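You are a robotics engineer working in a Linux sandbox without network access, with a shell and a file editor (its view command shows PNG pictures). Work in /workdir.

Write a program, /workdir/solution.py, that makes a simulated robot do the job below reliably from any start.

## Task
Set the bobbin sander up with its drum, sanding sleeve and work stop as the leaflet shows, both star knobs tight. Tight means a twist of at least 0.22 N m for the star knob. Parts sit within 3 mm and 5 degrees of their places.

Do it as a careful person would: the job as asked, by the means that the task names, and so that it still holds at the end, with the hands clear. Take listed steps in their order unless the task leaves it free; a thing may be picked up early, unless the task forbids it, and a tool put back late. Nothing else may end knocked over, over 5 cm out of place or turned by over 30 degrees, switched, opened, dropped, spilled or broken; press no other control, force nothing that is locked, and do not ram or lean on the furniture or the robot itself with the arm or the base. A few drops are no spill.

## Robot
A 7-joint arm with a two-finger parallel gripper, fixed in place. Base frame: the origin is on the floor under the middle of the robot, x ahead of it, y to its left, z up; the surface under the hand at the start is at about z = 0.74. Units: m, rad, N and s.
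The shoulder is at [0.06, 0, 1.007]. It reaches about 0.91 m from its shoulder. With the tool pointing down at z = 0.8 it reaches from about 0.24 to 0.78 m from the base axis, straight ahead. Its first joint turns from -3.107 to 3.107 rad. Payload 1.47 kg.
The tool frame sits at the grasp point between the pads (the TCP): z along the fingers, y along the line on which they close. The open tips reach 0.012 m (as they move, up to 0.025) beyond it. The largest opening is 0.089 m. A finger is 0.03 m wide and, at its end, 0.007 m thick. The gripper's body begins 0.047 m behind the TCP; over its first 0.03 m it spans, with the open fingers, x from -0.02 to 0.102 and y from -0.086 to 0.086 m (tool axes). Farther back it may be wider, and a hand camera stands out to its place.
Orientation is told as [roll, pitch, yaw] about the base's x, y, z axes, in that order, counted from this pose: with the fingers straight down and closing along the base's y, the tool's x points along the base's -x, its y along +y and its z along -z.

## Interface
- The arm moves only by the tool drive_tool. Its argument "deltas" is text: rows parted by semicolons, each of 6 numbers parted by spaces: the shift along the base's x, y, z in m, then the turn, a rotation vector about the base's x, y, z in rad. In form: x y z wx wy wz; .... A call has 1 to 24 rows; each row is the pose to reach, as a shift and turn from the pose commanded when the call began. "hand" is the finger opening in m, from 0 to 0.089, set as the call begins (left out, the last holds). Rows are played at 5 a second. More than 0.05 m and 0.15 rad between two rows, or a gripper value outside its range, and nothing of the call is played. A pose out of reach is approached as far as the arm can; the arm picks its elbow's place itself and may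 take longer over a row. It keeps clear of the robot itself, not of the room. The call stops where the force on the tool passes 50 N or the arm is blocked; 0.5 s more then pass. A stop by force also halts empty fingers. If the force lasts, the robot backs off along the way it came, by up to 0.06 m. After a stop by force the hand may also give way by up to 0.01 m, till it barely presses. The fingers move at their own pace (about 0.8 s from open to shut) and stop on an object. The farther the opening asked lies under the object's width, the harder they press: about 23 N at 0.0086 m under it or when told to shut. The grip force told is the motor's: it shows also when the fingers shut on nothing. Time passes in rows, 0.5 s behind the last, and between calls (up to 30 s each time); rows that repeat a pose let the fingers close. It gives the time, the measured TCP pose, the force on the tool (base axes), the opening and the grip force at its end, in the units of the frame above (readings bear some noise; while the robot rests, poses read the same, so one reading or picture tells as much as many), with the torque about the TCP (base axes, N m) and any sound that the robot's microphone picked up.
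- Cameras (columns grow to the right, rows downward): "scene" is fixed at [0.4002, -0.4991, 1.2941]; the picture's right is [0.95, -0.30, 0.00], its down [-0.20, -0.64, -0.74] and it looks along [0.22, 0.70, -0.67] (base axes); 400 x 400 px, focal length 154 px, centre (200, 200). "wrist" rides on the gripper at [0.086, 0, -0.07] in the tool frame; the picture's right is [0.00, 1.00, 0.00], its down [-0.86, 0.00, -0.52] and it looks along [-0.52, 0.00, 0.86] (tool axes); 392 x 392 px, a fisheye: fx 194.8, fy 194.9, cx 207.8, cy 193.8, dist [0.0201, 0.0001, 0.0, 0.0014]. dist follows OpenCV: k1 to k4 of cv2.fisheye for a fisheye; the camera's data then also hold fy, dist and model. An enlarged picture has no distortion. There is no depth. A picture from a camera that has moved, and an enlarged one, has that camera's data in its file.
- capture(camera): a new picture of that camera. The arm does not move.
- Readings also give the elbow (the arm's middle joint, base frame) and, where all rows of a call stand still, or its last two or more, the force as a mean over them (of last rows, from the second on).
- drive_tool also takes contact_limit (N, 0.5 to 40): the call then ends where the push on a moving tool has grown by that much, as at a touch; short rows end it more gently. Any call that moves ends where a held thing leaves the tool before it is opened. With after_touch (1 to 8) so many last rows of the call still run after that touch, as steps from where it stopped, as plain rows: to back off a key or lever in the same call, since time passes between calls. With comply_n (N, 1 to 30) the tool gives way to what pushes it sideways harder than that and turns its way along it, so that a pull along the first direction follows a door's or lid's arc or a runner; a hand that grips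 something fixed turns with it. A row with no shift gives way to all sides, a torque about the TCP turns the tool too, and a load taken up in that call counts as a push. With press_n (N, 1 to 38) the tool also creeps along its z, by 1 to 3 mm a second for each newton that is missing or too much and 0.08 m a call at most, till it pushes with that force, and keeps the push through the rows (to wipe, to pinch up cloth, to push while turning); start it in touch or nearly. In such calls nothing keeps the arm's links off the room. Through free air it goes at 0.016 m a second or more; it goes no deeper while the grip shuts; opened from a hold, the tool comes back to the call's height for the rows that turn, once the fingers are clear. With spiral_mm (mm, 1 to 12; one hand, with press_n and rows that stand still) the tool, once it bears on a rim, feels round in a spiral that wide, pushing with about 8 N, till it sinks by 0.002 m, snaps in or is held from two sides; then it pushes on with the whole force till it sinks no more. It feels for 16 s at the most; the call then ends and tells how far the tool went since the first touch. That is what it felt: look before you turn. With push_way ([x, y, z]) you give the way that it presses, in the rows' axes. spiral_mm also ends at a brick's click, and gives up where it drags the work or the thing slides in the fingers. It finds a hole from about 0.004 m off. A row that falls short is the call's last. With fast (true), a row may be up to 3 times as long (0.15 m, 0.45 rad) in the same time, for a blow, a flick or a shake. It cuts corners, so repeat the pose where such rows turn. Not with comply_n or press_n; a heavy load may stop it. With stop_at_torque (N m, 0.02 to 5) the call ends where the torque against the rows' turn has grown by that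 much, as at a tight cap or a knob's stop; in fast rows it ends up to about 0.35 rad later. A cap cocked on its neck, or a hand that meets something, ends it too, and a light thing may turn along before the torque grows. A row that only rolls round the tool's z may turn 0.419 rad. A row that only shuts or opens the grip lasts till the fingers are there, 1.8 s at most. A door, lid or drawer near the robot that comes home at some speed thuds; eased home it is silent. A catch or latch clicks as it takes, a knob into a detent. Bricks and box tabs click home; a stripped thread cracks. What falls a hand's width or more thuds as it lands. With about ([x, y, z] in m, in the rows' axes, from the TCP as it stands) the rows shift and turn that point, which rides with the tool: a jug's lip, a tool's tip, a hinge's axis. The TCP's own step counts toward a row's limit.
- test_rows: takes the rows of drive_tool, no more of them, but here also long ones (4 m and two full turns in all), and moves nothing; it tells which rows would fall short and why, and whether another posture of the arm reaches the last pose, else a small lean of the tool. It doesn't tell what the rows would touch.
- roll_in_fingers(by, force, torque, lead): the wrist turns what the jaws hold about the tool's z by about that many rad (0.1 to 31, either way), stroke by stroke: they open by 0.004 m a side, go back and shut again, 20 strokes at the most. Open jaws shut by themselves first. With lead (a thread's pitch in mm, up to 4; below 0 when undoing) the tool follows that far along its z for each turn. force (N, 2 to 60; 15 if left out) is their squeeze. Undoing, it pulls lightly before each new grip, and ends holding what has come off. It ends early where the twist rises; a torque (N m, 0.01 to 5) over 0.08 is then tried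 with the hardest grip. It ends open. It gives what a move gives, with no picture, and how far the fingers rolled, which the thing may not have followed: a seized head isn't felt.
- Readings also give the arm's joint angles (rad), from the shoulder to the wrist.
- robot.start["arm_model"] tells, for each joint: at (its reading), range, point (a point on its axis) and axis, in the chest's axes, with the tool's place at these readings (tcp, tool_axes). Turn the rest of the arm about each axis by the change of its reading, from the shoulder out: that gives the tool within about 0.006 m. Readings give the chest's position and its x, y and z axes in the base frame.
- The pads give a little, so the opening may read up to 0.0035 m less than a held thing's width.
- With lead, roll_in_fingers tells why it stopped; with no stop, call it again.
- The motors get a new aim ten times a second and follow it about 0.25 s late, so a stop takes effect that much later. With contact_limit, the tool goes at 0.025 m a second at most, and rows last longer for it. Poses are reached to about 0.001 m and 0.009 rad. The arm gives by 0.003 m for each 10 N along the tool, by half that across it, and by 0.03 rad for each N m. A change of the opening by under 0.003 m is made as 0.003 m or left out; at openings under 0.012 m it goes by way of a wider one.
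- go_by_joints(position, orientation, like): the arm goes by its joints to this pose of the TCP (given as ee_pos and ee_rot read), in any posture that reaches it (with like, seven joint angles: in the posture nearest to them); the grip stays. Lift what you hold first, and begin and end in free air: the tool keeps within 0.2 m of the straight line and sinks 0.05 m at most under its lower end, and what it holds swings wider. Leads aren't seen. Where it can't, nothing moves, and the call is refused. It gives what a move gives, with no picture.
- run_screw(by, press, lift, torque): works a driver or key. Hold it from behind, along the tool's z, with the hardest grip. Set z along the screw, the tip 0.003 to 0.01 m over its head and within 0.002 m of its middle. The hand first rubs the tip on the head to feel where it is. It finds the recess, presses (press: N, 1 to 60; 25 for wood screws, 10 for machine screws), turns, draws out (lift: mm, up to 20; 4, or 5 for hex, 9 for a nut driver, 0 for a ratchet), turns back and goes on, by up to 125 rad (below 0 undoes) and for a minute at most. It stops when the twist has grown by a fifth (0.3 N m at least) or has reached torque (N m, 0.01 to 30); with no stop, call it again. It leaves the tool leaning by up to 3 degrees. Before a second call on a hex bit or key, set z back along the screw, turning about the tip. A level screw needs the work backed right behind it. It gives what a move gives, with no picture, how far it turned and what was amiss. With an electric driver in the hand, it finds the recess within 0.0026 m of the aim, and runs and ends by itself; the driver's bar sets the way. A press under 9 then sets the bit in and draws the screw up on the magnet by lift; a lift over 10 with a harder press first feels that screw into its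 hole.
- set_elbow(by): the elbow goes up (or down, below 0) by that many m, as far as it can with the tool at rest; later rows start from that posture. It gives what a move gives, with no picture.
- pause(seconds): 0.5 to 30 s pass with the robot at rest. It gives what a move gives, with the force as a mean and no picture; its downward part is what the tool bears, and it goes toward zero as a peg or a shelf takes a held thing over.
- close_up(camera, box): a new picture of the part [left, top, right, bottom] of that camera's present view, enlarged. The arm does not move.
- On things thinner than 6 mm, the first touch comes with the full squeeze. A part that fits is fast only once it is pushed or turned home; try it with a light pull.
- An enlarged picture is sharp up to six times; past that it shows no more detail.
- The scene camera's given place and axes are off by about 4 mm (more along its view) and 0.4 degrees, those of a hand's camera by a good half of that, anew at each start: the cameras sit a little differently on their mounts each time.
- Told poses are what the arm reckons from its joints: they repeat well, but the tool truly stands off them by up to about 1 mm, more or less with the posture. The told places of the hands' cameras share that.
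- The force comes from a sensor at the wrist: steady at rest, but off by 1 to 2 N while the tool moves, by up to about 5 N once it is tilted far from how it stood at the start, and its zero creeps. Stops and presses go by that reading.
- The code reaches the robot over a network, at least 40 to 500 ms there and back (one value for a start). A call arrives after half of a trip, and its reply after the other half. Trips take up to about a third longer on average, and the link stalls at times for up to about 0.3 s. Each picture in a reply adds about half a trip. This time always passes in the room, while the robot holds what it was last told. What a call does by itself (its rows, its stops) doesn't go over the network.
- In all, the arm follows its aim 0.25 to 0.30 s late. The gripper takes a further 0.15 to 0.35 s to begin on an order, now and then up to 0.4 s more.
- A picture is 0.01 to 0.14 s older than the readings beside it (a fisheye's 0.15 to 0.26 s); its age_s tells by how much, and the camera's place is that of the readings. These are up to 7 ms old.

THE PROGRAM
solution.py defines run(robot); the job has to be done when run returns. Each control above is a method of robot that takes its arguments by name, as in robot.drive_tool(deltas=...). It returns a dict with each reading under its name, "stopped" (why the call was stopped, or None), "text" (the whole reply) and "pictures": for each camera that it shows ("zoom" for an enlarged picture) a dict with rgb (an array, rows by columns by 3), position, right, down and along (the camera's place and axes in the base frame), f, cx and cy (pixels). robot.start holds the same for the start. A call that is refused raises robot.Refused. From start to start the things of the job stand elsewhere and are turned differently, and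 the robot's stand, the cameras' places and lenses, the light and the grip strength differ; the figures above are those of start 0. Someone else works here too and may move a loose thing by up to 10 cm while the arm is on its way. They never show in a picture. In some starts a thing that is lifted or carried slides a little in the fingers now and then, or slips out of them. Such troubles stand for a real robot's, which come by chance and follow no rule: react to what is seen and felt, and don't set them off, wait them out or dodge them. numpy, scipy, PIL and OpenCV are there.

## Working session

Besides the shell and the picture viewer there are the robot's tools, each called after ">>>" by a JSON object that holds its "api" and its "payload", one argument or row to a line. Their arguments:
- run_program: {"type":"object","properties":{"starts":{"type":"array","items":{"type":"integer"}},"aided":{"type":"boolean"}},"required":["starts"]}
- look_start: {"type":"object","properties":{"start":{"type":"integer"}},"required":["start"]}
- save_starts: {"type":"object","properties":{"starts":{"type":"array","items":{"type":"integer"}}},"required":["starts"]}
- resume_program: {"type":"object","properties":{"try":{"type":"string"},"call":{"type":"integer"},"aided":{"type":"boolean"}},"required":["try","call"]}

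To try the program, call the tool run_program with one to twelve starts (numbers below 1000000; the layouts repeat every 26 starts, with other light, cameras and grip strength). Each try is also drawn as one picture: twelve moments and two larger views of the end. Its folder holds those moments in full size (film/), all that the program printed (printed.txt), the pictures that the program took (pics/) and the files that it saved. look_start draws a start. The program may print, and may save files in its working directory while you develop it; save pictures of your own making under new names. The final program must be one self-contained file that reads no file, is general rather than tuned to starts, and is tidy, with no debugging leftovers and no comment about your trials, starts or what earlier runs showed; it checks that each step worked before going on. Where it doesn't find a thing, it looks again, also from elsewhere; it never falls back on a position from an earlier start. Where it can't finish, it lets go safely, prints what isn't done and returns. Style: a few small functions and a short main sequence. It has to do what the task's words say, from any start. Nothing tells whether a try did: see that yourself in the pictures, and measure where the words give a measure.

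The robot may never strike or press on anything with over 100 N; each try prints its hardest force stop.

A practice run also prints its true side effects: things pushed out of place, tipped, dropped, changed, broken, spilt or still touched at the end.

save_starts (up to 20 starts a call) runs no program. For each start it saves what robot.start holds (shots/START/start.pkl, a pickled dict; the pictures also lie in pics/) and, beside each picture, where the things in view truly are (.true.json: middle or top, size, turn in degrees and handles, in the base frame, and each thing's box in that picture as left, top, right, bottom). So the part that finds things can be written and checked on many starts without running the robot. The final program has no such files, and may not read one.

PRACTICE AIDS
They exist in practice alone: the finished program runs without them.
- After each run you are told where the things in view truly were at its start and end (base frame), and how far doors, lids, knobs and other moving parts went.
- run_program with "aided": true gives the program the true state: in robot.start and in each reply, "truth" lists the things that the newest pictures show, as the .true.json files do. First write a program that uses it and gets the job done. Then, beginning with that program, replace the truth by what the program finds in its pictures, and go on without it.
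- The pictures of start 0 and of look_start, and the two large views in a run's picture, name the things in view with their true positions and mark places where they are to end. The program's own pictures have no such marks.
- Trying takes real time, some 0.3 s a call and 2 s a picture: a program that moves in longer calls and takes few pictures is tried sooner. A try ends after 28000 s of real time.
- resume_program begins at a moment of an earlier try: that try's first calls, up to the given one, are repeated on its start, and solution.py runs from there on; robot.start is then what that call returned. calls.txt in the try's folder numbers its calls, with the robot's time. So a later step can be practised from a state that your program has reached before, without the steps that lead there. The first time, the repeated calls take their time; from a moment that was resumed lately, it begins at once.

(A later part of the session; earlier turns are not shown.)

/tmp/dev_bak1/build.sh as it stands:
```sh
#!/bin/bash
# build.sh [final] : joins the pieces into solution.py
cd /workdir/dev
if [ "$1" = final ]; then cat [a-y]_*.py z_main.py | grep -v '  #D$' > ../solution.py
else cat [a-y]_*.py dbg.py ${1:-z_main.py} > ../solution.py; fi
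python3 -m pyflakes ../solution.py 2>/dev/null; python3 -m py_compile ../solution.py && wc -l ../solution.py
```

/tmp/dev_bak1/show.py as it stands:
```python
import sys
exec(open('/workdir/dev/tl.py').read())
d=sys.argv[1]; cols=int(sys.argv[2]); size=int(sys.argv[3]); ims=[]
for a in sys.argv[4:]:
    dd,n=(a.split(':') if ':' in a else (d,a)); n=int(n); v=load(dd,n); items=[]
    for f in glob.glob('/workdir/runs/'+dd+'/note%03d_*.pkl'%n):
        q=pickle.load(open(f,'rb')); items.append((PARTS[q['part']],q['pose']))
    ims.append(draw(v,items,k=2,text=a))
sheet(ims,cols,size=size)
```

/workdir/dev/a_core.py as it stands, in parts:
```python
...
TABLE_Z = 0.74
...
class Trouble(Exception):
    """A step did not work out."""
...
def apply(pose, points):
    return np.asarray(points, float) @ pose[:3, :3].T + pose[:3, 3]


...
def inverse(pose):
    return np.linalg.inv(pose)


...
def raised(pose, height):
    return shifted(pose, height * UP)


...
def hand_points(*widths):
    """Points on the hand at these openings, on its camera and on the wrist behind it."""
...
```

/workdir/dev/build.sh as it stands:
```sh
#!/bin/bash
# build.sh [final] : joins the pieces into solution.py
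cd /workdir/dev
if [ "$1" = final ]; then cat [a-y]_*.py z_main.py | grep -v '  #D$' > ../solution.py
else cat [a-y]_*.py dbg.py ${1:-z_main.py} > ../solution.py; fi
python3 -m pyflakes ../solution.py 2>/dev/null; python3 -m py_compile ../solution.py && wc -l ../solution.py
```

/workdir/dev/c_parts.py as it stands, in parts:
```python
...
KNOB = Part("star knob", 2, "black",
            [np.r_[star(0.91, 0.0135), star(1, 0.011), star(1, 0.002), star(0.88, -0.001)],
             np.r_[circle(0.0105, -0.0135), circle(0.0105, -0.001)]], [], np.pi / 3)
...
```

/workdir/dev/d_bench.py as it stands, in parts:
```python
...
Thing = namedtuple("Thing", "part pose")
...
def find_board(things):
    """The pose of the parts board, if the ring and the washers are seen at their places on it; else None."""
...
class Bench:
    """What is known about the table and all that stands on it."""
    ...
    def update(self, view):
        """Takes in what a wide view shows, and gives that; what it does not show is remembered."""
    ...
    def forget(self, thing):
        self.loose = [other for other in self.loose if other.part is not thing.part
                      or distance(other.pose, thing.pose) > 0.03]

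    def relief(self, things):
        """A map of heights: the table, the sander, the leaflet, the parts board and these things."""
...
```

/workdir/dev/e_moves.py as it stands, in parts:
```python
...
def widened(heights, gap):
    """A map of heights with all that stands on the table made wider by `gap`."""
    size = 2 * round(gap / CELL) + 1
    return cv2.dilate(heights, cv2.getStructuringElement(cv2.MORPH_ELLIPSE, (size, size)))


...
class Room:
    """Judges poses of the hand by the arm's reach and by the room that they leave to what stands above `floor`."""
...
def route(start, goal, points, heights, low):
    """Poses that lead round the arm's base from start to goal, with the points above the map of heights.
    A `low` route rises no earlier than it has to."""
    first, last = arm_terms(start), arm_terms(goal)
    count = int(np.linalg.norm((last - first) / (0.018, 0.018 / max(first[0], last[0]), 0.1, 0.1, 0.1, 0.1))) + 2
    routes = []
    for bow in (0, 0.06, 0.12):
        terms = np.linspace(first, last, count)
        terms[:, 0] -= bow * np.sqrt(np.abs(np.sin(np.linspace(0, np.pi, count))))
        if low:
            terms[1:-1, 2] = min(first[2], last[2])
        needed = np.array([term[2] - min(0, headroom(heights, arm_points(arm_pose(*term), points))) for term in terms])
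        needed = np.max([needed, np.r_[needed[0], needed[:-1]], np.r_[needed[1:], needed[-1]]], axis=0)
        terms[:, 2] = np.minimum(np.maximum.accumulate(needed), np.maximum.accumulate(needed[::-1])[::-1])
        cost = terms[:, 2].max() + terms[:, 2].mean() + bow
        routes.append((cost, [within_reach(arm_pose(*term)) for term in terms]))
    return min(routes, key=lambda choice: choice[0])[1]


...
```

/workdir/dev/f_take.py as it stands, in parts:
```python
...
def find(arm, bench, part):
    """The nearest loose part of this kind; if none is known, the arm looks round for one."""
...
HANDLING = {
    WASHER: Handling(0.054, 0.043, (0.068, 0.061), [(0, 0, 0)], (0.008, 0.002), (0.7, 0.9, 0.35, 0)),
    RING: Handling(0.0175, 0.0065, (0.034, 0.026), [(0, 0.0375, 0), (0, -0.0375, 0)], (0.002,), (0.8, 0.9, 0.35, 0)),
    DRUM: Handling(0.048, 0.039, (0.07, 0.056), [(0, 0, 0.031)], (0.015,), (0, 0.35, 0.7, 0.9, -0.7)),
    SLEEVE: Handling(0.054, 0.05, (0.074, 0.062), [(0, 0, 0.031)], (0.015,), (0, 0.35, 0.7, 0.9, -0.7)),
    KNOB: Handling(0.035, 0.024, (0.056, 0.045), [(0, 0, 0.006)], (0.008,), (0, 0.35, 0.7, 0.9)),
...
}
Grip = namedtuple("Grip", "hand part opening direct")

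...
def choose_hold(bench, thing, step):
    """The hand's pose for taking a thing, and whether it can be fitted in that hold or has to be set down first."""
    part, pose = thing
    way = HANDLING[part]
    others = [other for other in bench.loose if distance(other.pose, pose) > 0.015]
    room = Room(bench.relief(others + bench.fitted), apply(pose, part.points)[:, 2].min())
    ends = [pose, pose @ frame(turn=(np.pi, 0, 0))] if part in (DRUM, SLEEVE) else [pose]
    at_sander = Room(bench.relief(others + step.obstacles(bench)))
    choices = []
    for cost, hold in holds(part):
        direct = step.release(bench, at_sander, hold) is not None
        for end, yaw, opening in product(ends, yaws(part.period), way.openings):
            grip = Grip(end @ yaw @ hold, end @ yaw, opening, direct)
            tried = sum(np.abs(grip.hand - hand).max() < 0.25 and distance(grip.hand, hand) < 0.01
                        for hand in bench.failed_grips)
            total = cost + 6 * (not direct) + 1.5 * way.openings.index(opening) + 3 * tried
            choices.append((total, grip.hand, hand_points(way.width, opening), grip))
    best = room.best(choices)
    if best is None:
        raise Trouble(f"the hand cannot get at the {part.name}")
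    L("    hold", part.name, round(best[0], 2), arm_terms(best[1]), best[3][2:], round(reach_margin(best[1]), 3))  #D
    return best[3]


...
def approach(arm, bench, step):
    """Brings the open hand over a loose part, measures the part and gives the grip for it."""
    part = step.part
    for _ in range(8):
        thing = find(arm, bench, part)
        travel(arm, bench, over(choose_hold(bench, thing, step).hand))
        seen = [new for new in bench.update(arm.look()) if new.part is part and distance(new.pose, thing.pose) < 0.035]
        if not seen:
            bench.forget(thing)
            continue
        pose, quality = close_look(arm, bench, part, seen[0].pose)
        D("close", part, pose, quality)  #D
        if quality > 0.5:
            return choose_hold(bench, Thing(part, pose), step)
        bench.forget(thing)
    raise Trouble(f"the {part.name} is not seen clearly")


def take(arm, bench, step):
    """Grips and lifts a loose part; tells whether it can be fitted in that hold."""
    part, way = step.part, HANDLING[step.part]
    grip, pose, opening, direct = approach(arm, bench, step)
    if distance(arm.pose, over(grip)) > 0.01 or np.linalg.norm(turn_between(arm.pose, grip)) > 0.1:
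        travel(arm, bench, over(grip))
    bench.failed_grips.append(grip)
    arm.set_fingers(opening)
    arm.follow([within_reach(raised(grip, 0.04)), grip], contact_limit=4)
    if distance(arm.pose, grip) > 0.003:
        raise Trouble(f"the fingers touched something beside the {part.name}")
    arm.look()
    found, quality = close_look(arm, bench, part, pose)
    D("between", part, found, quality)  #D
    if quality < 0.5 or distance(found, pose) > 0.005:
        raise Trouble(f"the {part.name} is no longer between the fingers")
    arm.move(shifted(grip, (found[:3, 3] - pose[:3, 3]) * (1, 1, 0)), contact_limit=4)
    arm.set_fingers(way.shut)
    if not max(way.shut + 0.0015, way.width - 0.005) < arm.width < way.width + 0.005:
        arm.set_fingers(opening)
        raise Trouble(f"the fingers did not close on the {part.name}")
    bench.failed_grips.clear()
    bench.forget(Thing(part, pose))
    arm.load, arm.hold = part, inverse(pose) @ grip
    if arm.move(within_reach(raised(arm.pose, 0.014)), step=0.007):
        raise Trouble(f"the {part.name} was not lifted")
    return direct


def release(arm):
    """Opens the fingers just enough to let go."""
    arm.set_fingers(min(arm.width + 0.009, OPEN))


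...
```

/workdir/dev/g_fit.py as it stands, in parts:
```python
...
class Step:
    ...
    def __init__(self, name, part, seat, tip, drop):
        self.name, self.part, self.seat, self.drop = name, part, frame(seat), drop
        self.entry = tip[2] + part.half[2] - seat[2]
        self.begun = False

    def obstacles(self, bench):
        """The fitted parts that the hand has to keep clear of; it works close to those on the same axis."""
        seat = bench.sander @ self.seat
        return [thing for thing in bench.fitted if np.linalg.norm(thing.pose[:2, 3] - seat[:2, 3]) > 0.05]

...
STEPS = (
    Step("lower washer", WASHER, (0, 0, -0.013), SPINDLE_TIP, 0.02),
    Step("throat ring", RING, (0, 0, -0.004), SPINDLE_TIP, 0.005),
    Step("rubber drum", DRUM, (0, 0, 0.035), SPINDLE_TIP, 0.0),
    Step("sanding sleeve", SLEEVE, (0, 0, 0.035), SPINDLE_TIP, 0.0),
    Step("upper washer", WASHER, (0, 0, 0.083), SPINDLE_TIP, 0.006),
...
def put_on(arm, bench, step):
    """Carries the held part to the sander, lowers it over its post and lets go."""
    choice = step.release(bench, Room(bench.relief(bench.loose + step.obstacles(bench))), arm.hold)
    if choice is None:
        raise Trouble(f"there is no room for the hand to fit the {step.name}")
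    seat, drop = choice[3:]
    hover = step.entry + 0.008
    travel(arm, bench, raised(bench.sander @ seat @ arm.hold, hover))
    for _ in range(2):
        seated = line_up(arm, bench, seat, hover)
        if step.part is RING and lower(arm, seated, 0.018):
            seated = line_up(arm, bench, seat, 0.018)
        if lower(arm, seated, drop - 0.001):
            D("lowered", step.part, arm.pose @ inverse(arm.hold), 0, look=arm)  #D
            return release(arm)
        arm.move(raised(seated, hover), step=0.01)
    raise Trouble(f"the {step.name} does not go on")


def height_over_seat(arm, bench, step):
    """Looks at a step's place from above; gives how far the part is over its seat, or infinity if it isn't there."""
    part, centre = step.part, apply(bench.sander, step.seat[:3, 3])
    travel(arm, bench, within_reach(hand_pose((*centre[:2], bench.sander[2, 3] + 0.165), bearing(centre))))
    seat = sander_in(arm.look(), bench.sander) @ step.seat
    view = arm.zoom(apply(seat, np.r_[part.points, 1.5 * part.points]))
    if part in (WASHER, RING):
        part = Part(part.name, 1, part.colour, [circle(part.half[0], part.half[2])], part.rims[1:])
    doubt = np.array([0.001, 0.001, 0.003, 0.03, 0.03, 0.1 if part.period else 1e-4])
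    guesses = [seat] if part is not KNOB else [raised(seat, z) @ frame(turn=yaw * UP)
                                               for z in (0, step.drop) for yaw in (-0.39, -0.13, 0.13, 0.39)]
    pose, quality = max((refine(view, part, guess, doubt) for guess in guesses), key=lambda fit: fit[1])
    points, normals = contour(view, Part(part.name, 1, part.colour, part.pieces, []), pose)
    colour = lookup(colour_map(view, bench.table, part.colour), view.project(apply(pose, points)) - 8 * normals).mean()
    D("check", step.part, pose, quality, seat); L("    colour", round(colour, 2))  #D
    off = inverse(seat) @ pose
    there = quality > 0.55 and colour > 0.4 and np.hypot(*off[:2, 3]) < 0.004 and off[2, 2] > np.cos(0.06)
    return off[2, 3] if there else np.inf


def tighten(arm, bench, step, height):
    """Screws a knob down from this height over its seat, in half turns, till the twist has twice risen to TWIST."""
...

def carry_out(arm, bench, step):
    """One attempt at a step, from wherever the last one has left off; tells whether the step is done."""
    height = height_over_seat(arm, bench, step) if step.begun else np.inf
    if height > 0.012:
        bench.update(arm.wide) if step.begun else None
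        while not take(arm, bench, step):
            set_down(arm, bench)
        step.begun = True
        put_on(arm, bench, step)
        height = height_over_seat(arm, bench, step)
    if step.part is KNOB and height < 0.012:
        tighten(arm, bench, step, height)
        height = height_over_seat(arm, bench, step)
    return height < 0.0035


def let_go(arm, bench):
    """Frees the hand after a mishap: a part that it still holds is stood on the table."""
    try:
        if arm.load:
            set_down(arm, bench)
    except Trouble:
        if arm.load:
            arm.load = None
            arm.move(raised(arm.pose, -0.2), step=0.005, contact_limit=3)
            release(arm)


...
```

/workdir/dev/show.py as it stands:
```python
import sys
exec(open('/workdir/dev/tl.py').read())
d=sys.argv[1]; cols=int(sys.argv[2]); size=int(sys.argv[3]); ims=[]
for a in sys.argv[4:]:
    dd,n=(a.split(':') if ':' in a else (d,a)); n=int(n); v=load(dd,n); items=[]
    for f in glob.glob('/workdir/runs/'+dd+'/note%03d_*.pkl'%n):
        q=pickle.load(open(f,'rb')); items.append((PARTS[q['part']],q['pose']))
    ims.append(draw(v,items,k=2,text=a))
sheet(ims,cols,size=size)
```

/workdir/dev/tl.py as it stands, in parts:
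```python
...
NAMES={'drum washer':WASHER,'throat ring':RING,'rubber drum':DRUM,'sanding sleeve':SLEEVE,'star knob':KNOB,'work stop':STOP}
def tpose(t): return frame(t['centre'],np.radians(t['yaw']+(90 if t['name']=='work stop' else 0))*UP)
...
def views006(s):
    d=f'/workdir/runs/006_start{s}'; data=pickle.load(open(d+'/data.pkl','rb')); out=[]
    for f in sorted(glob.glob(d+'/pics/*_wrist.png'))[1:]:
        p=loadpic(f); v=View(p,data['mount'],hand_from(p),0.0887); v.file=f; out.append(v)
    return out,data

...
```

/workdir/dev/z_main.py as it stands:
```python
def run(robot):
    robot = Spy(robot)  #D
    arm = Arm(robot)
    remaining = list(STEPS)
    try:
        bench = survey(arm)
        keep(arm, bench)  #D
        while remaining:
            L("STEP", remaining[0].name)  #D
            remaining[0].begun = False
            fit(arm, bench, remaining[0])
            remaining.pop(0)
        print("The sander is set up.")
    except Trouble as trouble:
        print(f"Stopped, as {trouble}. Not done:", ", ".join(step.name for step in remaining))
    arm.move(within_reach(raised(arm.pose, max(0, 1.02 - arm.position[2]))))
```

```bash
cd /workdir && python3 - <<'EOF'
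def sub(f,a,b):
    s=open('dev/'+f).read(); assert a in s,(f,a); open('dev/'+f,'w').write(s.replace(a,b))
s=open('dev/g_fit.py').read()
a=s.index('def carry_out('); b=s.index('def let_go(')
s=s[:a]+'''def carry_out(arm, bench, step, afresh):
    """One attempt at a step. After a mishap it first looks whether the part has got onto its post."""
    height = np.inf if afresh else height_over_seat(arm, bench, step)
    if height > 0.012:
        take(arm, bench, step)
        put_on(arm, bench, step)
        height = height_over_seat(arm, bench, step)
    if step.part is KNOB and height < 0.012:
        tighten(arm, bench, step, height)
        height = height_over_seat(arm, bench, step)
    if height > 0.0035:
        raise Trouble(f"the {step.name} is not on its seat")


'''+s[b:]
s=s.replace('''    for _ in range(8):
        L("ATTEMPT")  #D
        try:
            if carry_out(arm, bench, step):
                bench.fitted.append(Thing(step.part, bench.sander @ step.seat))
                return
            raise Trouble(f"the {step.name} is not on its seat")
        except Trouble as trouble:
            print(f"{step.name}: {trouble}")
''','''    for attempt in range(9):
        try:
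            carry_out(arm, bench, step, attempt == 0)
            bench.fitted.append(Thing(step.part, bench.sander @ step.seat))
            return
        except Trouble as trouble:
            print(f"Trying again, as {trouble}.")
''').replace("        self.begun = False\n","").replace('''f"there is no room for the hand to fit the {step.name}"''','''f"the {step.name} needs another hold"''')
s=s.replace('''    return off[2, 3] if there else np.inf
''','''    if not there:
        bench.update(arm.wide)
    return off[2, 3] if there else np.inf
''')
open('dev/g_fit.py','w').write(s)
sub('z_main.py','''            remaining[0].begun = False\n''','')
sub('f_take.py','Grip = namedtuple("Grip", "hand part opening direct")','Grip = namedtuple("Grip", "hand part opening")')
sub('f_take.py','end @ yaw, opening, direct)','end @ yaw, opening)')
sub('f_take.py','grip, pose, opening, direct = approach','grip, pose, opening = approach')
sub('f_take.py','''    return direct\n''','')
sub('f_take.py','"""Grips and lifts a loose part; tells whether it can be fitted in that hold."""','"""Grips and lifts a loose part."""')
sub('f_take.py','''"""The hand's pose for taking a thing, and whether it can be fitted in that hold or has to be set down first."""''','''"""The best grip for taking a thing; if possible one in which it can be fitted without setting it down first."""''')
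EOF
cat > /tmp/off.py <<'EOF'
exec(open('/workdir/dev/tl.py').read())
import sys,types
def L(*a): print(*a,end=' |')
for s in map(int,sys.argv[1:]):
    vs,d=views006(s); B=Bench(d['table'],d['S'],[vs[0],vs[6],vs[7]])
    B.loose=[Thing(NAMES[t['name']],tpose(t)) for t in d['truth'] if t['name'] in NAMES]
    B.board=find_board(B.loose); arm=types.SimpleNamespace(pose=B.sander)
    print(s,B.board[:3,3])
    for st in STEPS:
        t0=time.time(); th=find(arm,B,st.part); g,p,o=choose_hold(B,th,st); B.forget(th); hold=inverse(p)@g
        r=st.release(B,Room(B.relief(B.loose+st.obstacles(B))),hold)
        t1=time.time()
        if r:
            H=widened(B.relief(B.loose + B.fitted), 0.016) + 0.012
            P=route(raised(g,0.014),raised(B.sander@r[3]@hold,st.entry+.008),np.r_[hand_points(HANDLING[st.part].width), apply(inverse(hold), st.part.bulk)],H,True)
            print(' '.join('%d'%(1000*(apply(q@inverse(hold),st.part.points)[:,2].min()-TABLE_Z)) for q in P),end=' ')
        print(r and r[4],round(t1-t0,1),round(time.time()-t1,1))
        B.fitted.append(Thing(st.part,B.sander@st.seat))
EOF
dev/build.sh && python3 /tmp/off.py 0 1
```

```text
1355 ../solution.py
0 [0.54 0.37 0.74]
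    hold washer 0.0 [ 0.53  0.63  0.78 -0.04  0.7   0.  ] (0.068,) 0.32 |39 42 53 74 74 74 95 95 117 143 143 143 143 143 0.02 0.4 0.0
    hold throat ring 0.0 [ 0.64  0.58  0.79  0.01  0.8  -0.  ] (0.034,) 0.23 |36 36 36 36 37 37 53 53 70 92 92 108 132 138 138 138 138 138 138 0.005 0.3 0.0
    hold rubber drum 0.0 [ 0.69 -0.26  0.82 -0.28  0.    0.  ] (0.07,) 0.031 |41 54 54 104 117 117 117 117 117 117 117 117 117 117 117 117 117 117 138 138 138 138 138 0.0 0.3 0.1
    hold sanding sleeve 0.0 [ 0.61 -0.54  0.82 -0.07  0.    0.  ] (0.074,) 0.11 |14 14 14 14 14 14 14 14 14 14 14 14 14 14 37 37 37 37 37 37 37 56 117 138 138 138 138 138 0.0 0.3 0.0
    hold washer 0.0 [ 0.57  0.77  0.78 -0.01  0.7   0.  ] (0.068,) 0.283 |39 39 39 39 39 39 42 42 49 74 74 78 95 112 122 143 143 143 143 143 0.006 0.2 0.0
    hold star knob 1.5 [ 0.46 -0.15  0.78  1.44  0.    0.  ] (0.045,) 0.266 |37 37 37 37 37 37 37 37 37 40 112 112 127 138 138 138 138 138 0.008 0.1 0.0
    hold work stop 0.0 [ 0.38 -0.46  0.77  1.08  0.7  -0.  ] (0.058,) 0.389 |14 14 14 14 14 14 14 37 37 37 37 37 37 37 37 37 37 37 37 134 146 150 150 150 150 150 150 150 146 146 119 98 0.0 0.2 0.0
    hold star knob 0.0 [ 0.46 -0.78  0.78  0.07  0.    0.  ] (0.056,) 0.268 |13 13 13 13 13 13 13 13 13 13 13 13 13 13 13 13 19 26 37 37 37 57 84 105 139 150 150 150 150 150 150 150 139 105 84 0.008 0.1 0.0
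1 [0.26 0.61 0.74]
    hold washer 0.0 [ 0.58  1.21  0.78 -0.08  0.7   0.  ] (0.068,) 0.28 |39 39 42 42 42 79 79 79 79 79 79 143 143 143 143 143 0.02 0.3 0.0
    hold throat ring 0.0 [ 0.68  1.29  0.79  0.02  0.8  -0.  ] (0.034,) 0.192 |36 36 36 36 36 37 37 53 53 74 74 74 74 138 138 138 138 138 138 0.005 0.3 0.0
    hold rubber drum 0.0 [ 0.71  0.41  0.82 -0.34  0.    0.  ] (0.07,) 0.014 |14 14 14 14 37 37 37 37 37 37 37 37 39 138 138 138 138 138 0.0 0.3 0.0
    hold sanding sleeve 0.7 [0.73 0.28 0.83 0.05 0.35 0.  ] (0.074,) 0.071 |14 14 14 14 14 14 14 14 14 37 37 37 37 37 37 37 48 117 138 138 138 138 138 0.0 0.3 0.0
    hold washer 0.0 [ 0.6   1.35  0.78 -0.04  0.7   0.  ] (0.068,) 0.254 |39 39 39 39 39 39 39 39 42 49 64 74 74 74 87 122 143 143 143 143 143 0.006 0.4 0.0
    hold star knob 0.0 [0.6  0.29 0.78 0.67 0.   0.  ] (0.056,) 0.125 |13 13 13 13 13 13 26 37 37 37 37 57 57 72 112 123 138 138 138 138 0.008 0.2 0.0
    hold work stop 8.4 [ 0.8   0.51  0.78 -1.14  0.7  -0.3 ] (0.058,) 0.029 |None 0.3 0.0
    hold star knob 0.0 [ 0.61  0.16  0.78 -0.05  0.    0.  ] (0.056,) 0.118 |13 13 13 13 13 13 13 13 13 26 37 37 37 37 37 37 37 37 58 58 58 58 58 68 68 84 84 84 84 0.008 0.2 0.1
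```

```bash
cd /workdir && python3 - <<'EOF'
def sub(f,a,b):
    s=open('dev/'+f).read(); assert a in s,(f,a); open('dev/'+f,'w').write(s.replace(a,b))
sub('e_moves.py','''    for bow in (0, 0.06, 0.12):
        terms = np.linspace(first, last, count)
        terms[:, 0] -= bow * np.sqrt(np.abs(np.sin(np.linspace(0, np.pi, count))))
''','''    for bow in (0, 0.04, 0.08, 0.12) if count > 8 else (0,):
        terms = np.linspace(first, last, count)
        terms[:, 0] -= np.clip(terms[:, 0] - 0.38, 0, bow * np.sqrt(np.abs(np.sin(np.linspace(0, np.pi, count)))))
''')
sub('e_moves.py','''        needed = np.max([needed, np.r_[needed[0], needed[:-1]], np.r_[needed[1:], needed[-1]]], axis=0)
        terms[:, 2] = np.minimum(np.maximum.accumulate(needed), np.maximum.accumulate(needed[::-1])[::-1])
        cost = terms[:, 2].max() + terms[:, 2].mean() + bow
''','''        terms[:, 2] = np.max([needed, np.r_[needed[0], needed[:-1]], np.r_[needed[1:], needed[-1]]], axis=0)
        cost = terms[:, 2].mean() + 0.15 * bow
''')
EOF
dev/build.sh && python3 /tmp/off.py 0 1
```

```text
1354 ../solution.py
0 [0.54 0.37 0.74]
    hold washer 0.0 [ 0.53  0.63  0.78 -0.04  0.7   0.  ] (0.068,) 0.32 |42 42 42 42 42 42 42 42 42 42 42 42 138 138 0.02 0.4 0.0
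    hold throat ring 0.0 [ 0.64  0.58  0.79  0.01  0.8  -0.  ] (0.034,) 0.23 |36 36 36 36 37 37 53 53 70 92 92 108 132 138 138 138 138 138 138 0.005 0.4 0.1
    hold rubber drum 0.0 [ 0.69 -0.26  0.82 -0.28  0.    0.  ] (0.07,) 0.031 |14 14 14 14 14 37 37 38 38 38 38 38 37 37 37 37 37 37 37 37 138 138 138 0.0 0.2 0.0
    hold sanding sleeve 0.0 [ 0.61 -0.54  0.82 -0.07  0.    0.  ] (0.074,) 0.11 |14 14 14 14 14 14 14 14 14 14 14 14 14 14 37 37 37 37 37 37 37 56 117 138 138 138 138 138 0.0 0.2 0.0
    hold washer 0.0 [ 0.57  0.77  0.78 -0.01  0.7   0.  ] (0.068,) 0.283 |39 39 36 42 42 42 42 42 42 42 42 42 42 42 42 42 117 138 138 138 0.006 0.2 0.0
    hold star knob 1.5 [ 0.46 -0.15  0.78  1.44  0.    0.  ] (0.045,) 0.266 |37 37 37 37 37 37 37 37 45 45 45 45 45 45 112 126 138 138 0.008 0.1 0.0
    hold work stop 0.0 [ 0.38 -0.46  0.77  1.08  0.7  -0.  ] (0.058,) 0.389 |14 14 14 14 14 14 14 37 37 37 37 37 37 37 37 37 37 37 37 134 146 150 150 150 150 150 150 150 146 146 119 98 0.0 0.2 0.0
    hold star knob 0.0 [ 0.46 -0.78  0.78  0.07  0.    0.  ] (0.056,) 0.268 |13 13 13 13 13 13 13 13 13 13 13 13 13 13 13 19 26 37 37 37 37 37 37 37 37 57 57 57 57 112 112 112 112 84 84 0.008 0.1 0.1
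1 [0.26 0.61 0.74]
    hold washer 0.0 [ 0.58  1.21  0.78 -0.08  0.7   0.  ] (0.068,) 0.28 |39 39 38 38 37 37 37 37 37 42 42 42 42 42 138 138 0.02 0.4 0.0
    hold throat ring 0.0 [ 0.68  1.29  0.79  0.02  0.8  -0.  ] (0.034,) 0.192 |36 36 36 36 36 37 37 53 53 74 74 74 74 138 138 138 138 138 138 0.005 0.4 0.1
    hold rubber drum 0.0 [ 0.71  0.41  0.82 -0.34  0.    0.  ] (0.07,) 0.014 |14 14 14 14 37 37 37 37 37 37 37 37 39 138 138 138 138 138 0.0 0.3 0.1
    hold sanding sleeve 0.7 [0.73 0.28 0.83 0.05 0.35 0.  ] (0.074,) 0.071 |14 14 14 14 14 14 14 14 14 37 37 37 37 37 37 37 48 117 138 138 138 138 138 0.0 0.3 0.1
    hold washer 0.0 [ 0.6   1.35  0.78 -0.04  0.7   0.  ] (0.068,) 0.254 |39 39 36 36 36 36 36 36 37 37 37 38 42 42 42 42 42 42 138 138 138 0.006 0.4 0.1
    hold star knob 0.0 [0.6  0.29 0.78 0.67 0.   0.  ] (0.056,) 0.125 |13 13 13 13 13 13 22 22 26 26 37 37 37 37 37 46 46 123 138 138 0.008 0.2 0.1
    hold work stop 8.4 [ 0.8   0.51  0.78 -1.14  0.7  -0.3 ] (0.058,) 0.029 |None 0.3 0.0
    hold star knob 0.0 [ 0.61  0.16  0.78 -0.05  0.    0.  ] (0.056,) 0.118 |13 13 13 13 13 13 13 13 13 13 13 13 13 13 22 26 26 26 58 58 58 58 58 58 58 59 59 84 84 0.008 0.2 0.1
```

>>> {"api": "run_program", "payload": {
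  "starts": [1,2,3,4],
  "aided": true
}}

```text
start 1: the program ran to its end; ended at 411 s after 314 calls; force stops 0; side effects: none; picture: runs/014_start1/film.png
truly, at the start (base frame, m): drum washer middle [0.192, 0.592, 0.765], turned -35.0 degrees; throat ring middle [0.284, 0.647, 0.766], turned -35.0 degrees; rubber drum middle [0.709, 0.283, 0.785], turned -36.0 degrees; sanding sleeve middle [0.769, 0.203, 0.785], turned 159.0 degrees; drum washer middle [0.265, 0.542, 0.765], turned -35.0 degrees; work stop middle [0.766, 0.398, 0.751], turned -126.0 degrees; star knob middle [0.659, 0.096, 0.753], turned 6.0 degrees; star knob middle [0.634, 0.173, 0.753], turned 115.0 degrees; parts board middle [0.259, 0.612, 0.753], turned -35.0 degrees
truly, at the end (base frame, m): drum washer middle [0.192, 0.592, 0.765], turned -35.0 degrees; throat ring middle [0.491, 0.435, 0.762], turned -11.0 degrees; rubber drum middle [0.709, 0.283, 0.785], turned -36.0 degrees; sanding sleeve middle [0.769, 0.203, 0.785], turned 159.0 degrees; drum washer middle [0.491, 0.435, 0.753], turned -59.0 degrees; work stop middle [0.766, 0.398, 0.751], turned -126.0 degrees; star knob middle [0.659, 0.096, 0.753], turned 6.0 degrees; star knob middle [0.634, 0.173, 0.753], turned 115.0 degrees; leaflet middle [0.647, 0.719, 0.873], turned -47.0 degrees; parts board middle [0.259, 0.612, 0.753], turned -35.0 degrees
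Trying again, as the throat ring does not go on.
Trying again, as the throat ring is not on its seat.
Trying again, as the throat ring is not on its seat.
Trying again, as the throat ring is not on its seat.
Trying again, as the throat ring is not on its seat.
Trying again, as the throat ring is not on its seat.
Trying again, as the throat ring is not on its seat.
Trying again, as the throat ring is not on its seat.
Trying again, as the throat ring is not on its seat.
Stopped, as the throat ring could not be fitted. Not done: throat ring, rubber drum, sanding sleeve, upper washer, spindle's star knob, work stop, stud's star knob

start 2: the program ran to its end; ended at 234 s after 179 calls; force stops 0; side effects: none; picture: runs/014_start2/film.png
truly, at the start (base frame, m): drum washer middle [0.482, 0.308, 0.765], turned -84.0 degrees; throat ring middle [0.583, 0.273, 0.766], turned -84.0 degrees; rubber drum middle [0.492, -0.353, 0.785], turned -114.0 degrees; sanding sleeve middle [0.58, -0.323, 0.785], turned 146.0 degrees; drum washer middle [0.49, 0.22, 0.765], turned -84.0 degrees; work stop middle [0.558, -0.21, 0.751], turned -61.0 degrees; star knob middle [0.698, -0.247, 0.753], turned 90.0 degrees; star knob middle [0.4, -0.198, 0.753], turned 94.0 degrees; parts board middle [0.54, 0.269, 0.753], turned -84.0 degrees
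truly, at the end (base frame, m): drum washer middle [0.482, 0.308, 0.765], turned -84.0 degrees; throat ring middle [0.605, 0.01, 0.762], turned -96.0 degrees; rubber drum middle [0.492, -0.353, 0.785], turned -114.0 degrees; sanding sleeve middle [0.58, -0.323, 0.785], turned 146.0 degrees; drum washer middle [0.605, 0.01, 0.753], turned -113.0 degrees; work stop middle [0.558, -0.21, 0.751], turned -61.0 degrees; star knob middle [0.698, -0.247, 0.753], turned 90.0 degrees; star knob middle [0.4, -0.198, 0.753], turned 94.0 degrees; leaflet middle [0.88, -0.046, 0.873], turned -81.0 degrees; parts board middle [0.54, 0.269, 0.753], turned -84.0 degrees
Trying again, as the throat ring is not on its seat.
Trying again, as the throat ring is not on its seat.
Trying again, as the throat ring is not on its seat.
Trying again, as the throat ring is not on its seat.
Trying again, as the throat ring is not on its seat.
Trying again, as the throat ring is not on its seat.
Trying again, as the throat ring is not on its seat.
Trying again, as the throat ring is not on its seat.
Trying again, as the throat ring is not on its seat.
Stopped, as the throat ring could not be fitted. Not done: throat ring, rubber drum, sanding sleeve, upper washer, spindle's star knob, work stop, stud's star knob

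start 3: the program ran to its end; ended at 505 s after 319 calls; force stops 0; side effects: none; picture: runs/014_start3/film.png
truly, at the start (base frame, m): drum washer middle [0.416, 0.299, 0.765], turned -72.0 degrees; throat ring middle [0.522, 0.287, 0.766], turned -72.0 degrees; rubber drum middle [0.76, -0.233, 0.785], turned -102.0 degrees; sanding sleeve middle [0.351, -0.28, 0.785], turned -73.0 degrees; drum washer middle [0.442, 0.216, 0.765], turned -72.0 degrees; work stop middle [0.604, -0.212, 0.751], turned 120.0 degrees; star knob middle [0.606, -0.333, 0.753], turned 123.0 degrees; star knob middle [0.495, -0.307, 0.753], turned -20.0 degrees; parts board middle [0.481, 0.274, 0.753], turned -72.0 degrees
truly, at the end (base frame, m): drum washer middle [0.416, 0.298, 0.765], turned -72.0 degrees; throat ring middle [0.451, 0.193, 0.759], turned -74.0 degrees; rubber drum middle [0.76, -0.233, 0.785], turned -102.0 degrees; sanding sleeve middle [0.351, -0.28, 0.785], turned -73.0 degrees; drum washer middle [0.605, 0.01, 0.753], turned -72.0 degrees; work stop middle [0.604, -0.212, 0.751], turned 120.0 degrees; star knob middle [0.606, -0.333, 0.753], turned 123.0 degrees; star knob middle [0.495, -0.307, 0.753], turned -20.0 degrees; parts board middle [0.481, 0.273, 0.753], turned -72.0 degrees
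Trying again, as the throat ring slipped out of the fingers.
Trying again, as the throat ring is no longer between the fingers.
Trying again, as the fingers did not close on the throat ring.
Trying again, as the throat ring is no longer between the fingers.
Trying again, as the throat ring is no longer between the fingers.
Trying again, as the fingers did not close on the throat ring.
Trying again, as the throat ring is no longer between the fingers.
Trying again, as the fingers did not close on the throat ring.
Trying again, as the throat ring is no longer between the fingers.
Stopped, as the throat ring could not be fitted. Not done: throat ring, rubber drum, sanding sleeve, upper washer, spindle's star knob, work stop, stud's star knob

start 4: the program ran to its end; ended at 196 s after 182 calls; force stops 0; side effects: none; picture: runs/014_start4/film.png
truly, at the start (base frame, m): drum washer middle [0.55, 0.322, 0.765], turned -114.0 degrees; throat ring middle [0.62, 0.242, 0.766], turned -114.0 degrees; rubber drum middle [0.492, -0.248, 0.785], turned -89.0 degrees; sanding sleeve middle [0.373, -0.453, 0.785], turned -53.0 degrees; drum washer middle [0.514, 0.242, 0.765], turned -114.0 degrees; work stop middle [0.661, -0.258, 0.751], turned 13.0 degrees; star knob middle [0.343, -0.3, 0.753], turned 113.0 degrees; star knob middle [0.594, -0.502, 0.753], turned -176.0 degrees
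truly, at the end (base frame, m): drum washer middle [0.55, 0.322, 0.765], turned -114.0 degrees; throat ring middle [0.555, -0.04, 0.762], turned -133.0 degrees; rubber drum middle [0.492, -0.248, 0.785], turned -89.0 degrees; sanding sleeve middle [0.373, -0.453, 0.785], turned -53.0 degrees; drum washer middle [0.555, -0.04, 0.753], turned -141.0 degrees; work stop middle [0.661, -0.258, 0.751], turned 13.0 degrees; star knob middle [0.343, -0.3, 0.753], turned 113.0 degrees; star knob middle [0.594, -0.502, 0.753], turned -176.0 degrees; leaflet middle [0.837, 0.044, 0.873], turned -91.0 degrees; parts board middle [0.581, 0.26, 0.753], turned -114.0 degrees
Trying again, as the throat ring is not on its seat.
Trying again, as the throat ring is not on its seat.
Trying again, as the throat ring is not on its seat.
Trying again, as the throat ring is not on its seat.
Trying again, as the throat ring is not on its seat.
Trying again, as the throat ring is not on its seat.
Trying again, as the throat ring is not on its seat.
Trying again, as the throat ring is not on its seat.
Trying again, as the throat ring is not on its seat.
Stopped, as the throat ring could not be fitted. Not done: throat ring, rubber drum, sanding sleeve, upper washer, spindle's star knob, work stop, stud's star knob
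```

```bash
cd /workdir; sed -i 's/STEP|TROUBLE|/STEP|TROUBLE|colour|/' dev/sm; dev/sm 014_start1 | cut -c1-190 | head -64; dev/sm 014_start2 | grep -A1 check | head -6;  dev/sm 014_start4 | grep -A1 check | head -6
```

```text
STEP lower washer
    held washer @59 [0.4914 0.4339 0.8784] q=0.83 tilt=[0.2 0.1] off=[-0.2 -0.   1. ] rot=[ 0.   0.1 -0. ] | [0.492, 0.435, 0.877] tilt 0 yaw -60.0 err=[-0.6 -1.1  1.4]
    line_up 0.43 0.004 [-0.2274  0.0559  0.225 ]
    left 0.6 try 0 [-0.2  0.8 -1.6]
    lowered washer @63 [0.4909 0.4346 0.7726] q=0.00 tilt=[0.  0.1] | [0.491, 0.435, 0.771] tilt 0 yaw -60.0 err=[-0.1 -0.4  1.6]
    check washer @70 [0.4905 0.434  0.7519] q=0.86 tilt=[-0.2 -0.2] off=[-1.3  0.1 -1.2] rot=[ 0.  -0.3 -0. ] | [0.491, 0.435, 0.753] tilt 0 yaw -59.0 err=[-0.5 -1.  -1.1]
    colour 1.0
STEP throat ring
    held throat ring @90 [0.4917 0.4336 0.8798] q=0.65 tilt=[-1.8  1.3] off=[-0.5 -0.3  1.6] rot=[-2.2  0.1 -0. ] | [0.492, 0.435, 0.878] tilt 0 yaw -40.0 err=[-0.3 -1.4  1.8]
    line_up 0.7 0.038 [-0.3645 -0.1406  0.0223]
    held throat ring @95 [0.4915 0.4343 0.8789] q=0.68 tilt=[-1.   0.4] off=[-0.2  0.2 -0. ] rot=[-0.9  0.2  0. ] | [0.492, 0.436, 0.877] tilt 2 yaw -40.0 err=[-0.5 -1.7  1.9]
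    line_up 0.1 0.02 [-0.1159 -0.1376 -0.1827]
    left -0.1 try 0 [-0.1  0.6 -0.9]
    held throat ring @99 [0.4906 0.4338 0.7793] q=0.61 tilt=[-0.2 -0.2] off=[-0.2  0.1 -0.3] rot=[ 0.  -0.3 -0. ] | [0.491, 0.435, 0.778] tilt 3 yaw -40.0 err=[-0.4 -1.2  1.3]
    line_up 0.81 0.006 [-0.2264 -0.4924 -0.2468]
    held throat ring @103 [0.492  0.434  0.7804] q=0.66 tilt=[ 0.5 -0.5] off=[ 0.  -0.4  0.5] rot=[ 0.3 -0.1 -0. ] | [0.492, 0.436, 0.778] tilt 3 yaw -39.0 err=[ 0.  -2.   2.4]
    line_up 0.54 0.014 [-0.1392 -0.3574 -0.0766]
  #104 drive {'cl': 4, 'n': 2} t=160.1 p=[0.5245, 0.4127, 0.7968] r=[-0.086, 0.796, -2.067] w=0.0163 g=24.8 stopped in row 2: CONTACT
    left 7.7 try 0 [ 0.2  0.6 -0.7]
  #105 drive {'cl': 4, 'n': 1} t=161.3 p=[0.5242, 0.4127, 0.7966] r=[-0.07, 0.799, -2.054] w=0.0163 g=24.5 stopped in row 1: CONTACT
    left 7.5 try 0 [-0.2  1.3 -0.4]
  #107 drive {'cl': 4, 'n': 1} t=163.6 p=[0.525, 0.4121, 0.7977] r=[-0.077, 0.791, -2.068] w=0.0163 g=24.9 stopped in row 1: CONTACT
    left 8.6 try 1 [ 0.1  0.6 -0.4]
  #109 drive {'cl': 4, 'n': 2} t=166.0 p=[0.5234, 0.4118, 0.7949] r=[-0.068, 0.803, -2.054] w=0.0163 g=24.9 stopped in row 2: CONTACT
    left 5.8 try 2 [0.2 0.7 0.6]
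  #111 drive {'cl': 4, 'n': 1} t=168.4 p=[0.524, 0.4141, 0.795] r=[-0.068, 0.797, -2.058] w=0.0163 g=24.5 stopped in row 1: CONTACT
    left 5.9 try 3 [ 0.   0.9 -0.1]
  #113 drive {'cl': 4, 'n': 1} t=170.8 p=[0.5235, 0.4116, 0.7952] r=[-0.077, 0.79, -2.068] w=0.0163 g=24.7 stopped in row 1: CONTACT
    left 6.1 try 4 [0.2 1.  0.1]
  #115 drive {'cl': 4, 'n': 1} t=173.2 p=[0.5234, 0.4129, 0.795] r=[-0.068, 0.801, -2.053] w=0.0163 g=24.4 stopped in row 1: CONTACT
    left 5.9 try 5 [-0.1  0.4  0.3]
  #117 drive {'cl': 4, 'n': 1} t=175.6 p=[0.5242, 0.4125, 0.7951] r=[-0.063, 0.798, -2.052] w=0.016 g=24.7 stopped in row 1: CONTACT
    left 6.0 try 6 [-0.4  0.4  0. ]
  #119 drive {'cl': 4, 'n': 1} t=178.1 p=[0.5248, 0.4119, 0.7963] r=[-0.079, 0.794, -2.061] w=0.016 g=24.7 stopped in row 1: CONTACT
    left 7.2 try 7 [-1.7  0.7 -1.4]
  #121 drive {'cl': 4, 'n': 1} t=180.4 p=[0.5256, 0.4132, 0.7979] r=[-0.071, 0.794, -2.061] w=0.016 g=24.7 stopped in row 1: CONTACT
    left 8.8 try 8 [-2.3  0.2 -0.1]
  #123 drive {'cl': 4, 'n': 2} t=183.0 p=[0.5243, 0.4146, 0.7948] r=[-0.071, 0.805, -2.063] w=0.016 g=24.7 stopped in row 2: CONTACT
    left 5.7 try 9 [-0.1  0.2  0. ]
  #125 drive {'cl': 4, 'n': 1} t=185.4 p=[0.5235, 0.4144, 0.795] r=[-0.067, 0.794, -2.057] w=0.016 g=24.6 stopped in row 1: CONTACT
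    left 5.9 try 10 [-0.3 -0.2 -0.3]
  #127 drive {'cl': 4, 'n': 1} t=187.8 p=[0.5214, 0.4135, 0.7951] r=[-0.082, 0.797, -2.065] w=0.016 g=25.1 stopped in row 1: CONTACT
    left 6.0 try 11 [-0.4  0.4  0.1]
  #129 drive {'cl': 4, 'n': 1} t=190.1 p=[0.522, 0.4111, 0.7952] r=[-0.068, 0.796, -2.056] w=0.016 g=24.6 stopped in row 1: CONTACT
    left 6.1 try 12 [-0.1  0.3  0.4]
  #131 drive {'cl': 4, 'n': 1} t=192.5 p=[0.5231, 0.4112, 0.7951] r=[-0.066, 0.796, -2.058] w=0.016 g=25.0 stopped in row 1: CONTACT
    left 6.0 try 13 [-1.   1.1  0.2]
  #133 drive {'cl': 4, 'n': 1} t=194.9 p=[0.5232, 0.4113, 0.795] r=[-0.068, 0.798, -2.056] w=0.016 g=24.7 stopped in row 1: CONTACT
    left 5.9 try 14 [-0.2  0.8  0.6]
  #135 drive {'cl': 4, 'n': 1} t=197.3 p=[0.5247, 0.4111, 0.7962] r=[-0.073, 0.794, -2.065] w=0.016 g=24.8 stopped in row 1: CONTACT
    left 7.1 try 15 [-2.2  1.3 -0.4]
    held throat ring @140 [0.4909 0.4308 0.8787] q=0.73 tilt=[3.4 8.4] off=[-2.3  0.2  0.4] rot=[-0.5  9.3  0.4] | [0.492, 0.432, 0.877] tilt 9 yaw -36.0 err=[-1.1 -1.2  1.7]
    line_up 3.22 0.158 [-0.2371 -0.307  -0.0329]
    held throat ring @145 [0.4922 0.4335 0.8794] q=0.69 tilt=[0.3 0.3] off=[ 0.1 -0.1  0.4] rot=[0.  0.4 0. ] | [0.493, 0.435, 0.878] tilt 3 yaw -36.0 err=[-0.8 -1.5  1.4]
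    line_up 0.84 0.007 [-0.1843 -0.4216 -0.1562]
    held throat ring @150 [0.4909 0.4345 0.8788] q=0.74 tilt=[0.  0.4] off=[-0.2  0.2 -0.2] rot=[-0.   0.1  0. ] | [0.492, 0.436, 0.877] tilt 3 yaw -37.0 err=[-1.1 -1.5  1.8]
    line_up 0.69 0.008 [-0.4662 -0.4509 -0.1594]
    left -0.3 try 0 [ 0.   0.3 -1.2]
    held throat ring @154 [0.4912 0.4337 0.7789] q=0.69 tilt=[-0.3  0.1] off=[ 0.2  0.2 -0.6] rot=[-0.3 -0.1  0. ] | [0.492, 0.435, 0.778] tilt 3 yaw -37.0 err=[-0.8 -1.3  0.9]
    line_up 0.35 0.006 [-0.136  -0.4231 -0.8058]
  #155 drive {'cl': 4, 'n': 2} t=220.9 p=[0.5229, 0.4105, 0.7933] r=[-0.099, 0.967, -2.091] w=0.016 g=24.7 stopped in row 2: CONTACT
    left 6.4 try 0 [ 0.2  0.2 -0.2]
  #156 drive {'cl': 4, 'n': 1} t=222.1 p=[0.5229, 0.4108, 0.7933] r=[-0.105, 0.968, -2.094] w=0.016 g=24.8 stopped in row 1: CONTACT
    left 6.4 try 0 [-0.7  0.4  0. ]
    check washer @72 [0.6042 0.0093 0.7511] q=0.86 tilt=[-0.3  0.1] off=[-0.7 -0.2 -0.8] rot=[-0.1 -0.3 -0. ] | [0.605, 0.01, 0.753] tilt 0 yaw -113.0 err=[-0.8 -0.7 -1.9]
    colour 1.0
--
    check throat ring @109 [0.6067 0.01   0.766 ] q=0.86 tilt=[0.2 0.1] off=[ 1.1 -0.   4.7] rot=[-0.1  0.2  0. ] | [0.605, 0.01, 0.762] tilt 0 yaw -96.0 err=[ 1.7 -0.   4. ]
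    colour 0.93
--
    check washer @72 [ 0.5548 -0.0404  0.7517] q=0.85 tilt=[-0.4  0.2] off=[-1.1  0.3 -1. ] rot=[-0.2 -0.4  0. ] | [0.555, -0.04, 0.753] tilt 0 yaw -141.0 err=[-0.2 -0.4 -1.3]
    colour 1.0
--
    check throat ring @113 [ 0.5571 -0.0406  0.7658] q=0.84 tilt=[0.2 0.2] off=[0.9 0.  4.3] rot=[-0.2  0.2  0. ] | [0.555, -0.04, 0.762] tilt 0 yaw -133.0 err=[ 2.1 -0.6  3.8]
    colour 0.93
--
```

```bash
cd /workdir && dev/lg 014_start3 "STEP throat" 200 | grep -E "hold|spot thr|close|between|TROUBLE|NOTE|hand'|stopped" | cut -c1-190 | head -40; ls runs/014_start1/note09* runs/014_start2/note*held* runs/014_start3/note*close*; python3 dev/show.py 014_start1 3 440 89 90 99 014_start2:90 014_start2:109 014_start4:113
```

```text
    hold throat ring 0.0 [0.5363 0.488  0.7918 0.0359 0.8001 0.0004] (0.034,) 0.327
  #70 drive {'hand': 0.089, 'n': 19} t=107.2 p=[0.5339, 0.2516, 0.8779] r=[0.005, 0.798, -2.615] F=[-0.5, -0.3, -0.1] w=0.0888 g=0.1 
    spot throat ring [0.5205 0.2869 0.7665] 1.0 0.96 0.95 True
    close throat ring @73 [0.5208 0.2866 0.766 ] q=0.95 tilt=[ 0. -0.] | true [0.522, 0.287, 0.766] tilt 0 yaw -72.0 err=[-1.2 -0.4  0. ]
    hold throat ring 0.0 [ 0.5359  0.4868  0.7929  0.0364  0.8002 -0.0005] (0.034,) 0.328
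  #74 drive {'hand': 0.034, 'n': 6} t=111.6 p=[0.534, 0.2517, 0.8777] r=[0.005, 0.798, -2.615] F=[-0.4, -0.1, 0.5] w=0.0336 g=0.1
    between throat ring @79 [0.5207 0.2865 0.766 ] q=0.97 tilt=[ 0.  -0.1] | true [0.522, 0.287, 0.766] tilt 0 yaw -72.0 err=[-1.3 -0.5  0. ]
  #81 drive {'hand': 0.0065, 'n': 6} t=121.3 p=[0.534, 0.2498, 0.7931] r=[-0.009, 0.806, -2.625] F=[0.2, -0.1, 0.3] w=0.016 g=24.8
  #83 drive {'n': 20} t=124.7 p=[0.4721, 0.1626, 0.8078] r=[-0.009, 0.801, -2.726] F=[-0.5, -0.9, -0.5] w=0.0056 g=0.0 stopped in row 9: the held thing left the tool; the commanded pose is n
TROUBLE the throat ring slipped out of the fingers
    NOTE throat ring [0.458, 0.198, 0.76] tilt 17
    NOTE throat ring [0.458, 0.198, 0.76] tilt 17
  #90 drive {'hand': 0.089, 'n': 17} t=133.6 p=[0.6042, 0.0101, 0.9295] r=[0.002, 0.0, -3.123] F=[0.1, -0.3, -0.3] w=0.0888 g=0.1 
  #95 drive {'hand': 0.089, 'n': 19} t=141.4 p=[0.4671, -0.2154, 1.0601] r=[0.0, 0.445, 2.656] F=[-0.1, -0.4, -0.6] w=0.0888 g=0.1 
    spot throat ring [0.457  0.1886 0.7726] 1.0 0.74 0.62 True
    hold throat ring 0.0 [ 0.4505  0.3615  0.7995  0.511   0.8001 -0.0002] (0.034,) 0.397
  #98 drive {'hand': 0.089, 'n': 20} t=150.3 p=[0.5014, 0.0955, 0.9176] r=[-0.002, 0.74, -2.512] F=[0.0, 0.0, -0.1] w=0.0888 g=0.0 
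  #99 drive {'hand': 0.089, 'n': 5} t=151.9 p=[0.4824, 0.1598, 0.8778] r=[0.002, 0.806, -2.263] F=[-0.3, 0.1, 0.0] w=0.0888 g=0.0 
    spot throat ring [0.4566 0.2    0.7592] 1.0 0.88 0.85 True
    close throat ring @103 [0.4561 0.2002 0.756 ] q=0.63 tilt=[ 0. -0.] | true [0.458, 0.198, 0.76] tilt 17 yaw -82.0 err=[-1.9  2.2 -4. ]
    hold throat ring 0.0 [ 0.4706  0.4088  0.7829  0.987   0.8006 -0.0006] (0.034,) 0.317
  #104 drive {'hand': 0.089, 'n': 7} t=157.1 p=[0.4914, 0.187, 0.8784] r=[0.004, 0.799, -1.74] F=[-0.1, 0.0, -0.1] w=0.0888 g=0.2 
  #105 drive {'hand': 0.034, 'n': 6} t=159.5 p=[0.4913, 0.187, 0.8782] r=[0.004, 0.797, -1.742] F=[0.1, 0.0, -0.3] w=0.0339 g=0.0
    between throat ring @109 [0.4555 0.1999 0.756 ] q=0.40 tilt=[ 0. -0.] | true [0.458, 0.198, 0.76] tilt 17 yaw -82.0 err=[-2.5  1.9 -4. ]
TROUBLE the throat ring is no longer between the fingers
    NOTE throat ring [0.458, 0.198, 0.76] tilt 17
    NOTE throat ring [0.458, 0.198, 0.76] tilt 17
  #115 drive {'hand': 0.089, 'n': 20} t=173.6 p=[0.605, 0.0117, 0.9299] r=[-0.002, -0.005, -3.117] F=[0.2, -0.6, -0.4] w=0.0888 g=0.0 
    hold throat ring 0.0 [ 0.4128  0.4167  0.7861 -0.7659  0.7999 -0.0002] (0.034,) 0.403
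  #119 drive {'hand': 0.089, 'n': 20} t=180.6 p=[0.4375, 0.1668, 0.8772] r=[-0.004, 0.799, 2.785] F=[0.4, -0.2, -0.4] w=0.0888 g=0.2 
    spot throat ring [0.4559 0.1998 0.7592] 1.0 0.97 0.82 True
    close throat ring @123 [0.4562 0.2002 0.756 ] q=0.63 tilt=[-0. -0.] | true [0.458, 0.198, 0.76] tilt 17 yaw -82.0 err=[-1.8  2.2 -4. ]
    hold throat ring 0.0 [ 0.4168  0.4056  0.7829 -0.5807  0.8001 -0.0009] (0.034,) 0.418
  #124 drive {'hand': 0.089, 'n': 4} t=185.3 p=[0.4422, 0.1646, 0.8782] r=[0.001, 0.803, 2.971] F=[-0.1, -0.5, -0.1] w=0.0888 g=0.0 
  #125 drive {'hand': 0.034, 'n': 6} t=188.1 p=[0.4422, 0.1646, 0.8782] r=[0.001, 0.803, 2.971] F=[-0.2, -0.4, -0.2] w=0.0339 g=0.1
    between throat ring @130 [0.4554 0.2004 0.756 ] q=0.57 tilt=[-0.  -0.1] | true [0.458, 0.198, 0.76] tilt 17 yaw -82.0 err=[-2.6  2.4 -4. ]
  #132 drive {'hand': 0.0065, 'n': 6} t=198.2 p=[0.4426, 0.1651, 0.7836] r=[-0.007, 0.797, 2.956] F=[0.1, 0.0, -0.4] w=0.0059 g=0.5
  #133 drive {'hand': 0.034, 'n': 6} t=200.6 p=[0.4426, 0.1651, 0.7836] r=[-0.007, 0.797, 2.956] F=[-0.1, -0.3, -0.6] w=0.0339 g=0.0
TROUBLE the fingers did not close on the throat ring
    NOTE throat ring [0.455, 0.196, 0.759] tilt 16
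runs/014_start1/note090_held.pkl
runs/014_start1/note095_held.pkl
runs/014_start1/note099_held.pkl
runs/014_start2/note058_held.pkl
runs/014_start2/note062_held.pkl
runs/014_start2/note094_held.pkl
runs/014_start2/note098_held.pkl
runs/014_start3/note042_close.pkl
runs/014_start3/note073_close.pkl
runs/014_start3/note103_close.pkl
runs/014_start3/note123_close.pkl
runs/014_start3/note149_close.pkl
runs/014_start3/note159_close.pkl
runs/014_start3/note169_close.pkl
runs/014_start3/note192_close.pkl
runs/014_start3/note215_close.pkl
runs/014_start3/note224_close.pkl
runs/014_start3/note250_close.pkl
runs/014_start3/note261_close.pkl
runs/014_start3/note283_close.pkl
runs/014_start3/note306_close.pklTraceback (most recent call last):
  File "/workdir/dev/show.py", line 5, in <module>
    dd,n=(a.split(':') if ':' in a else (d,a)); n=int(n); v=load(dd,n); items=[]
                                                            ~~~~^^^^^^
  File "<string>", line 50, in load
FileNotFoundError: [Errno 2] No such file or directory: '/workdir/runs/014_start2/pic090.pkl'
```

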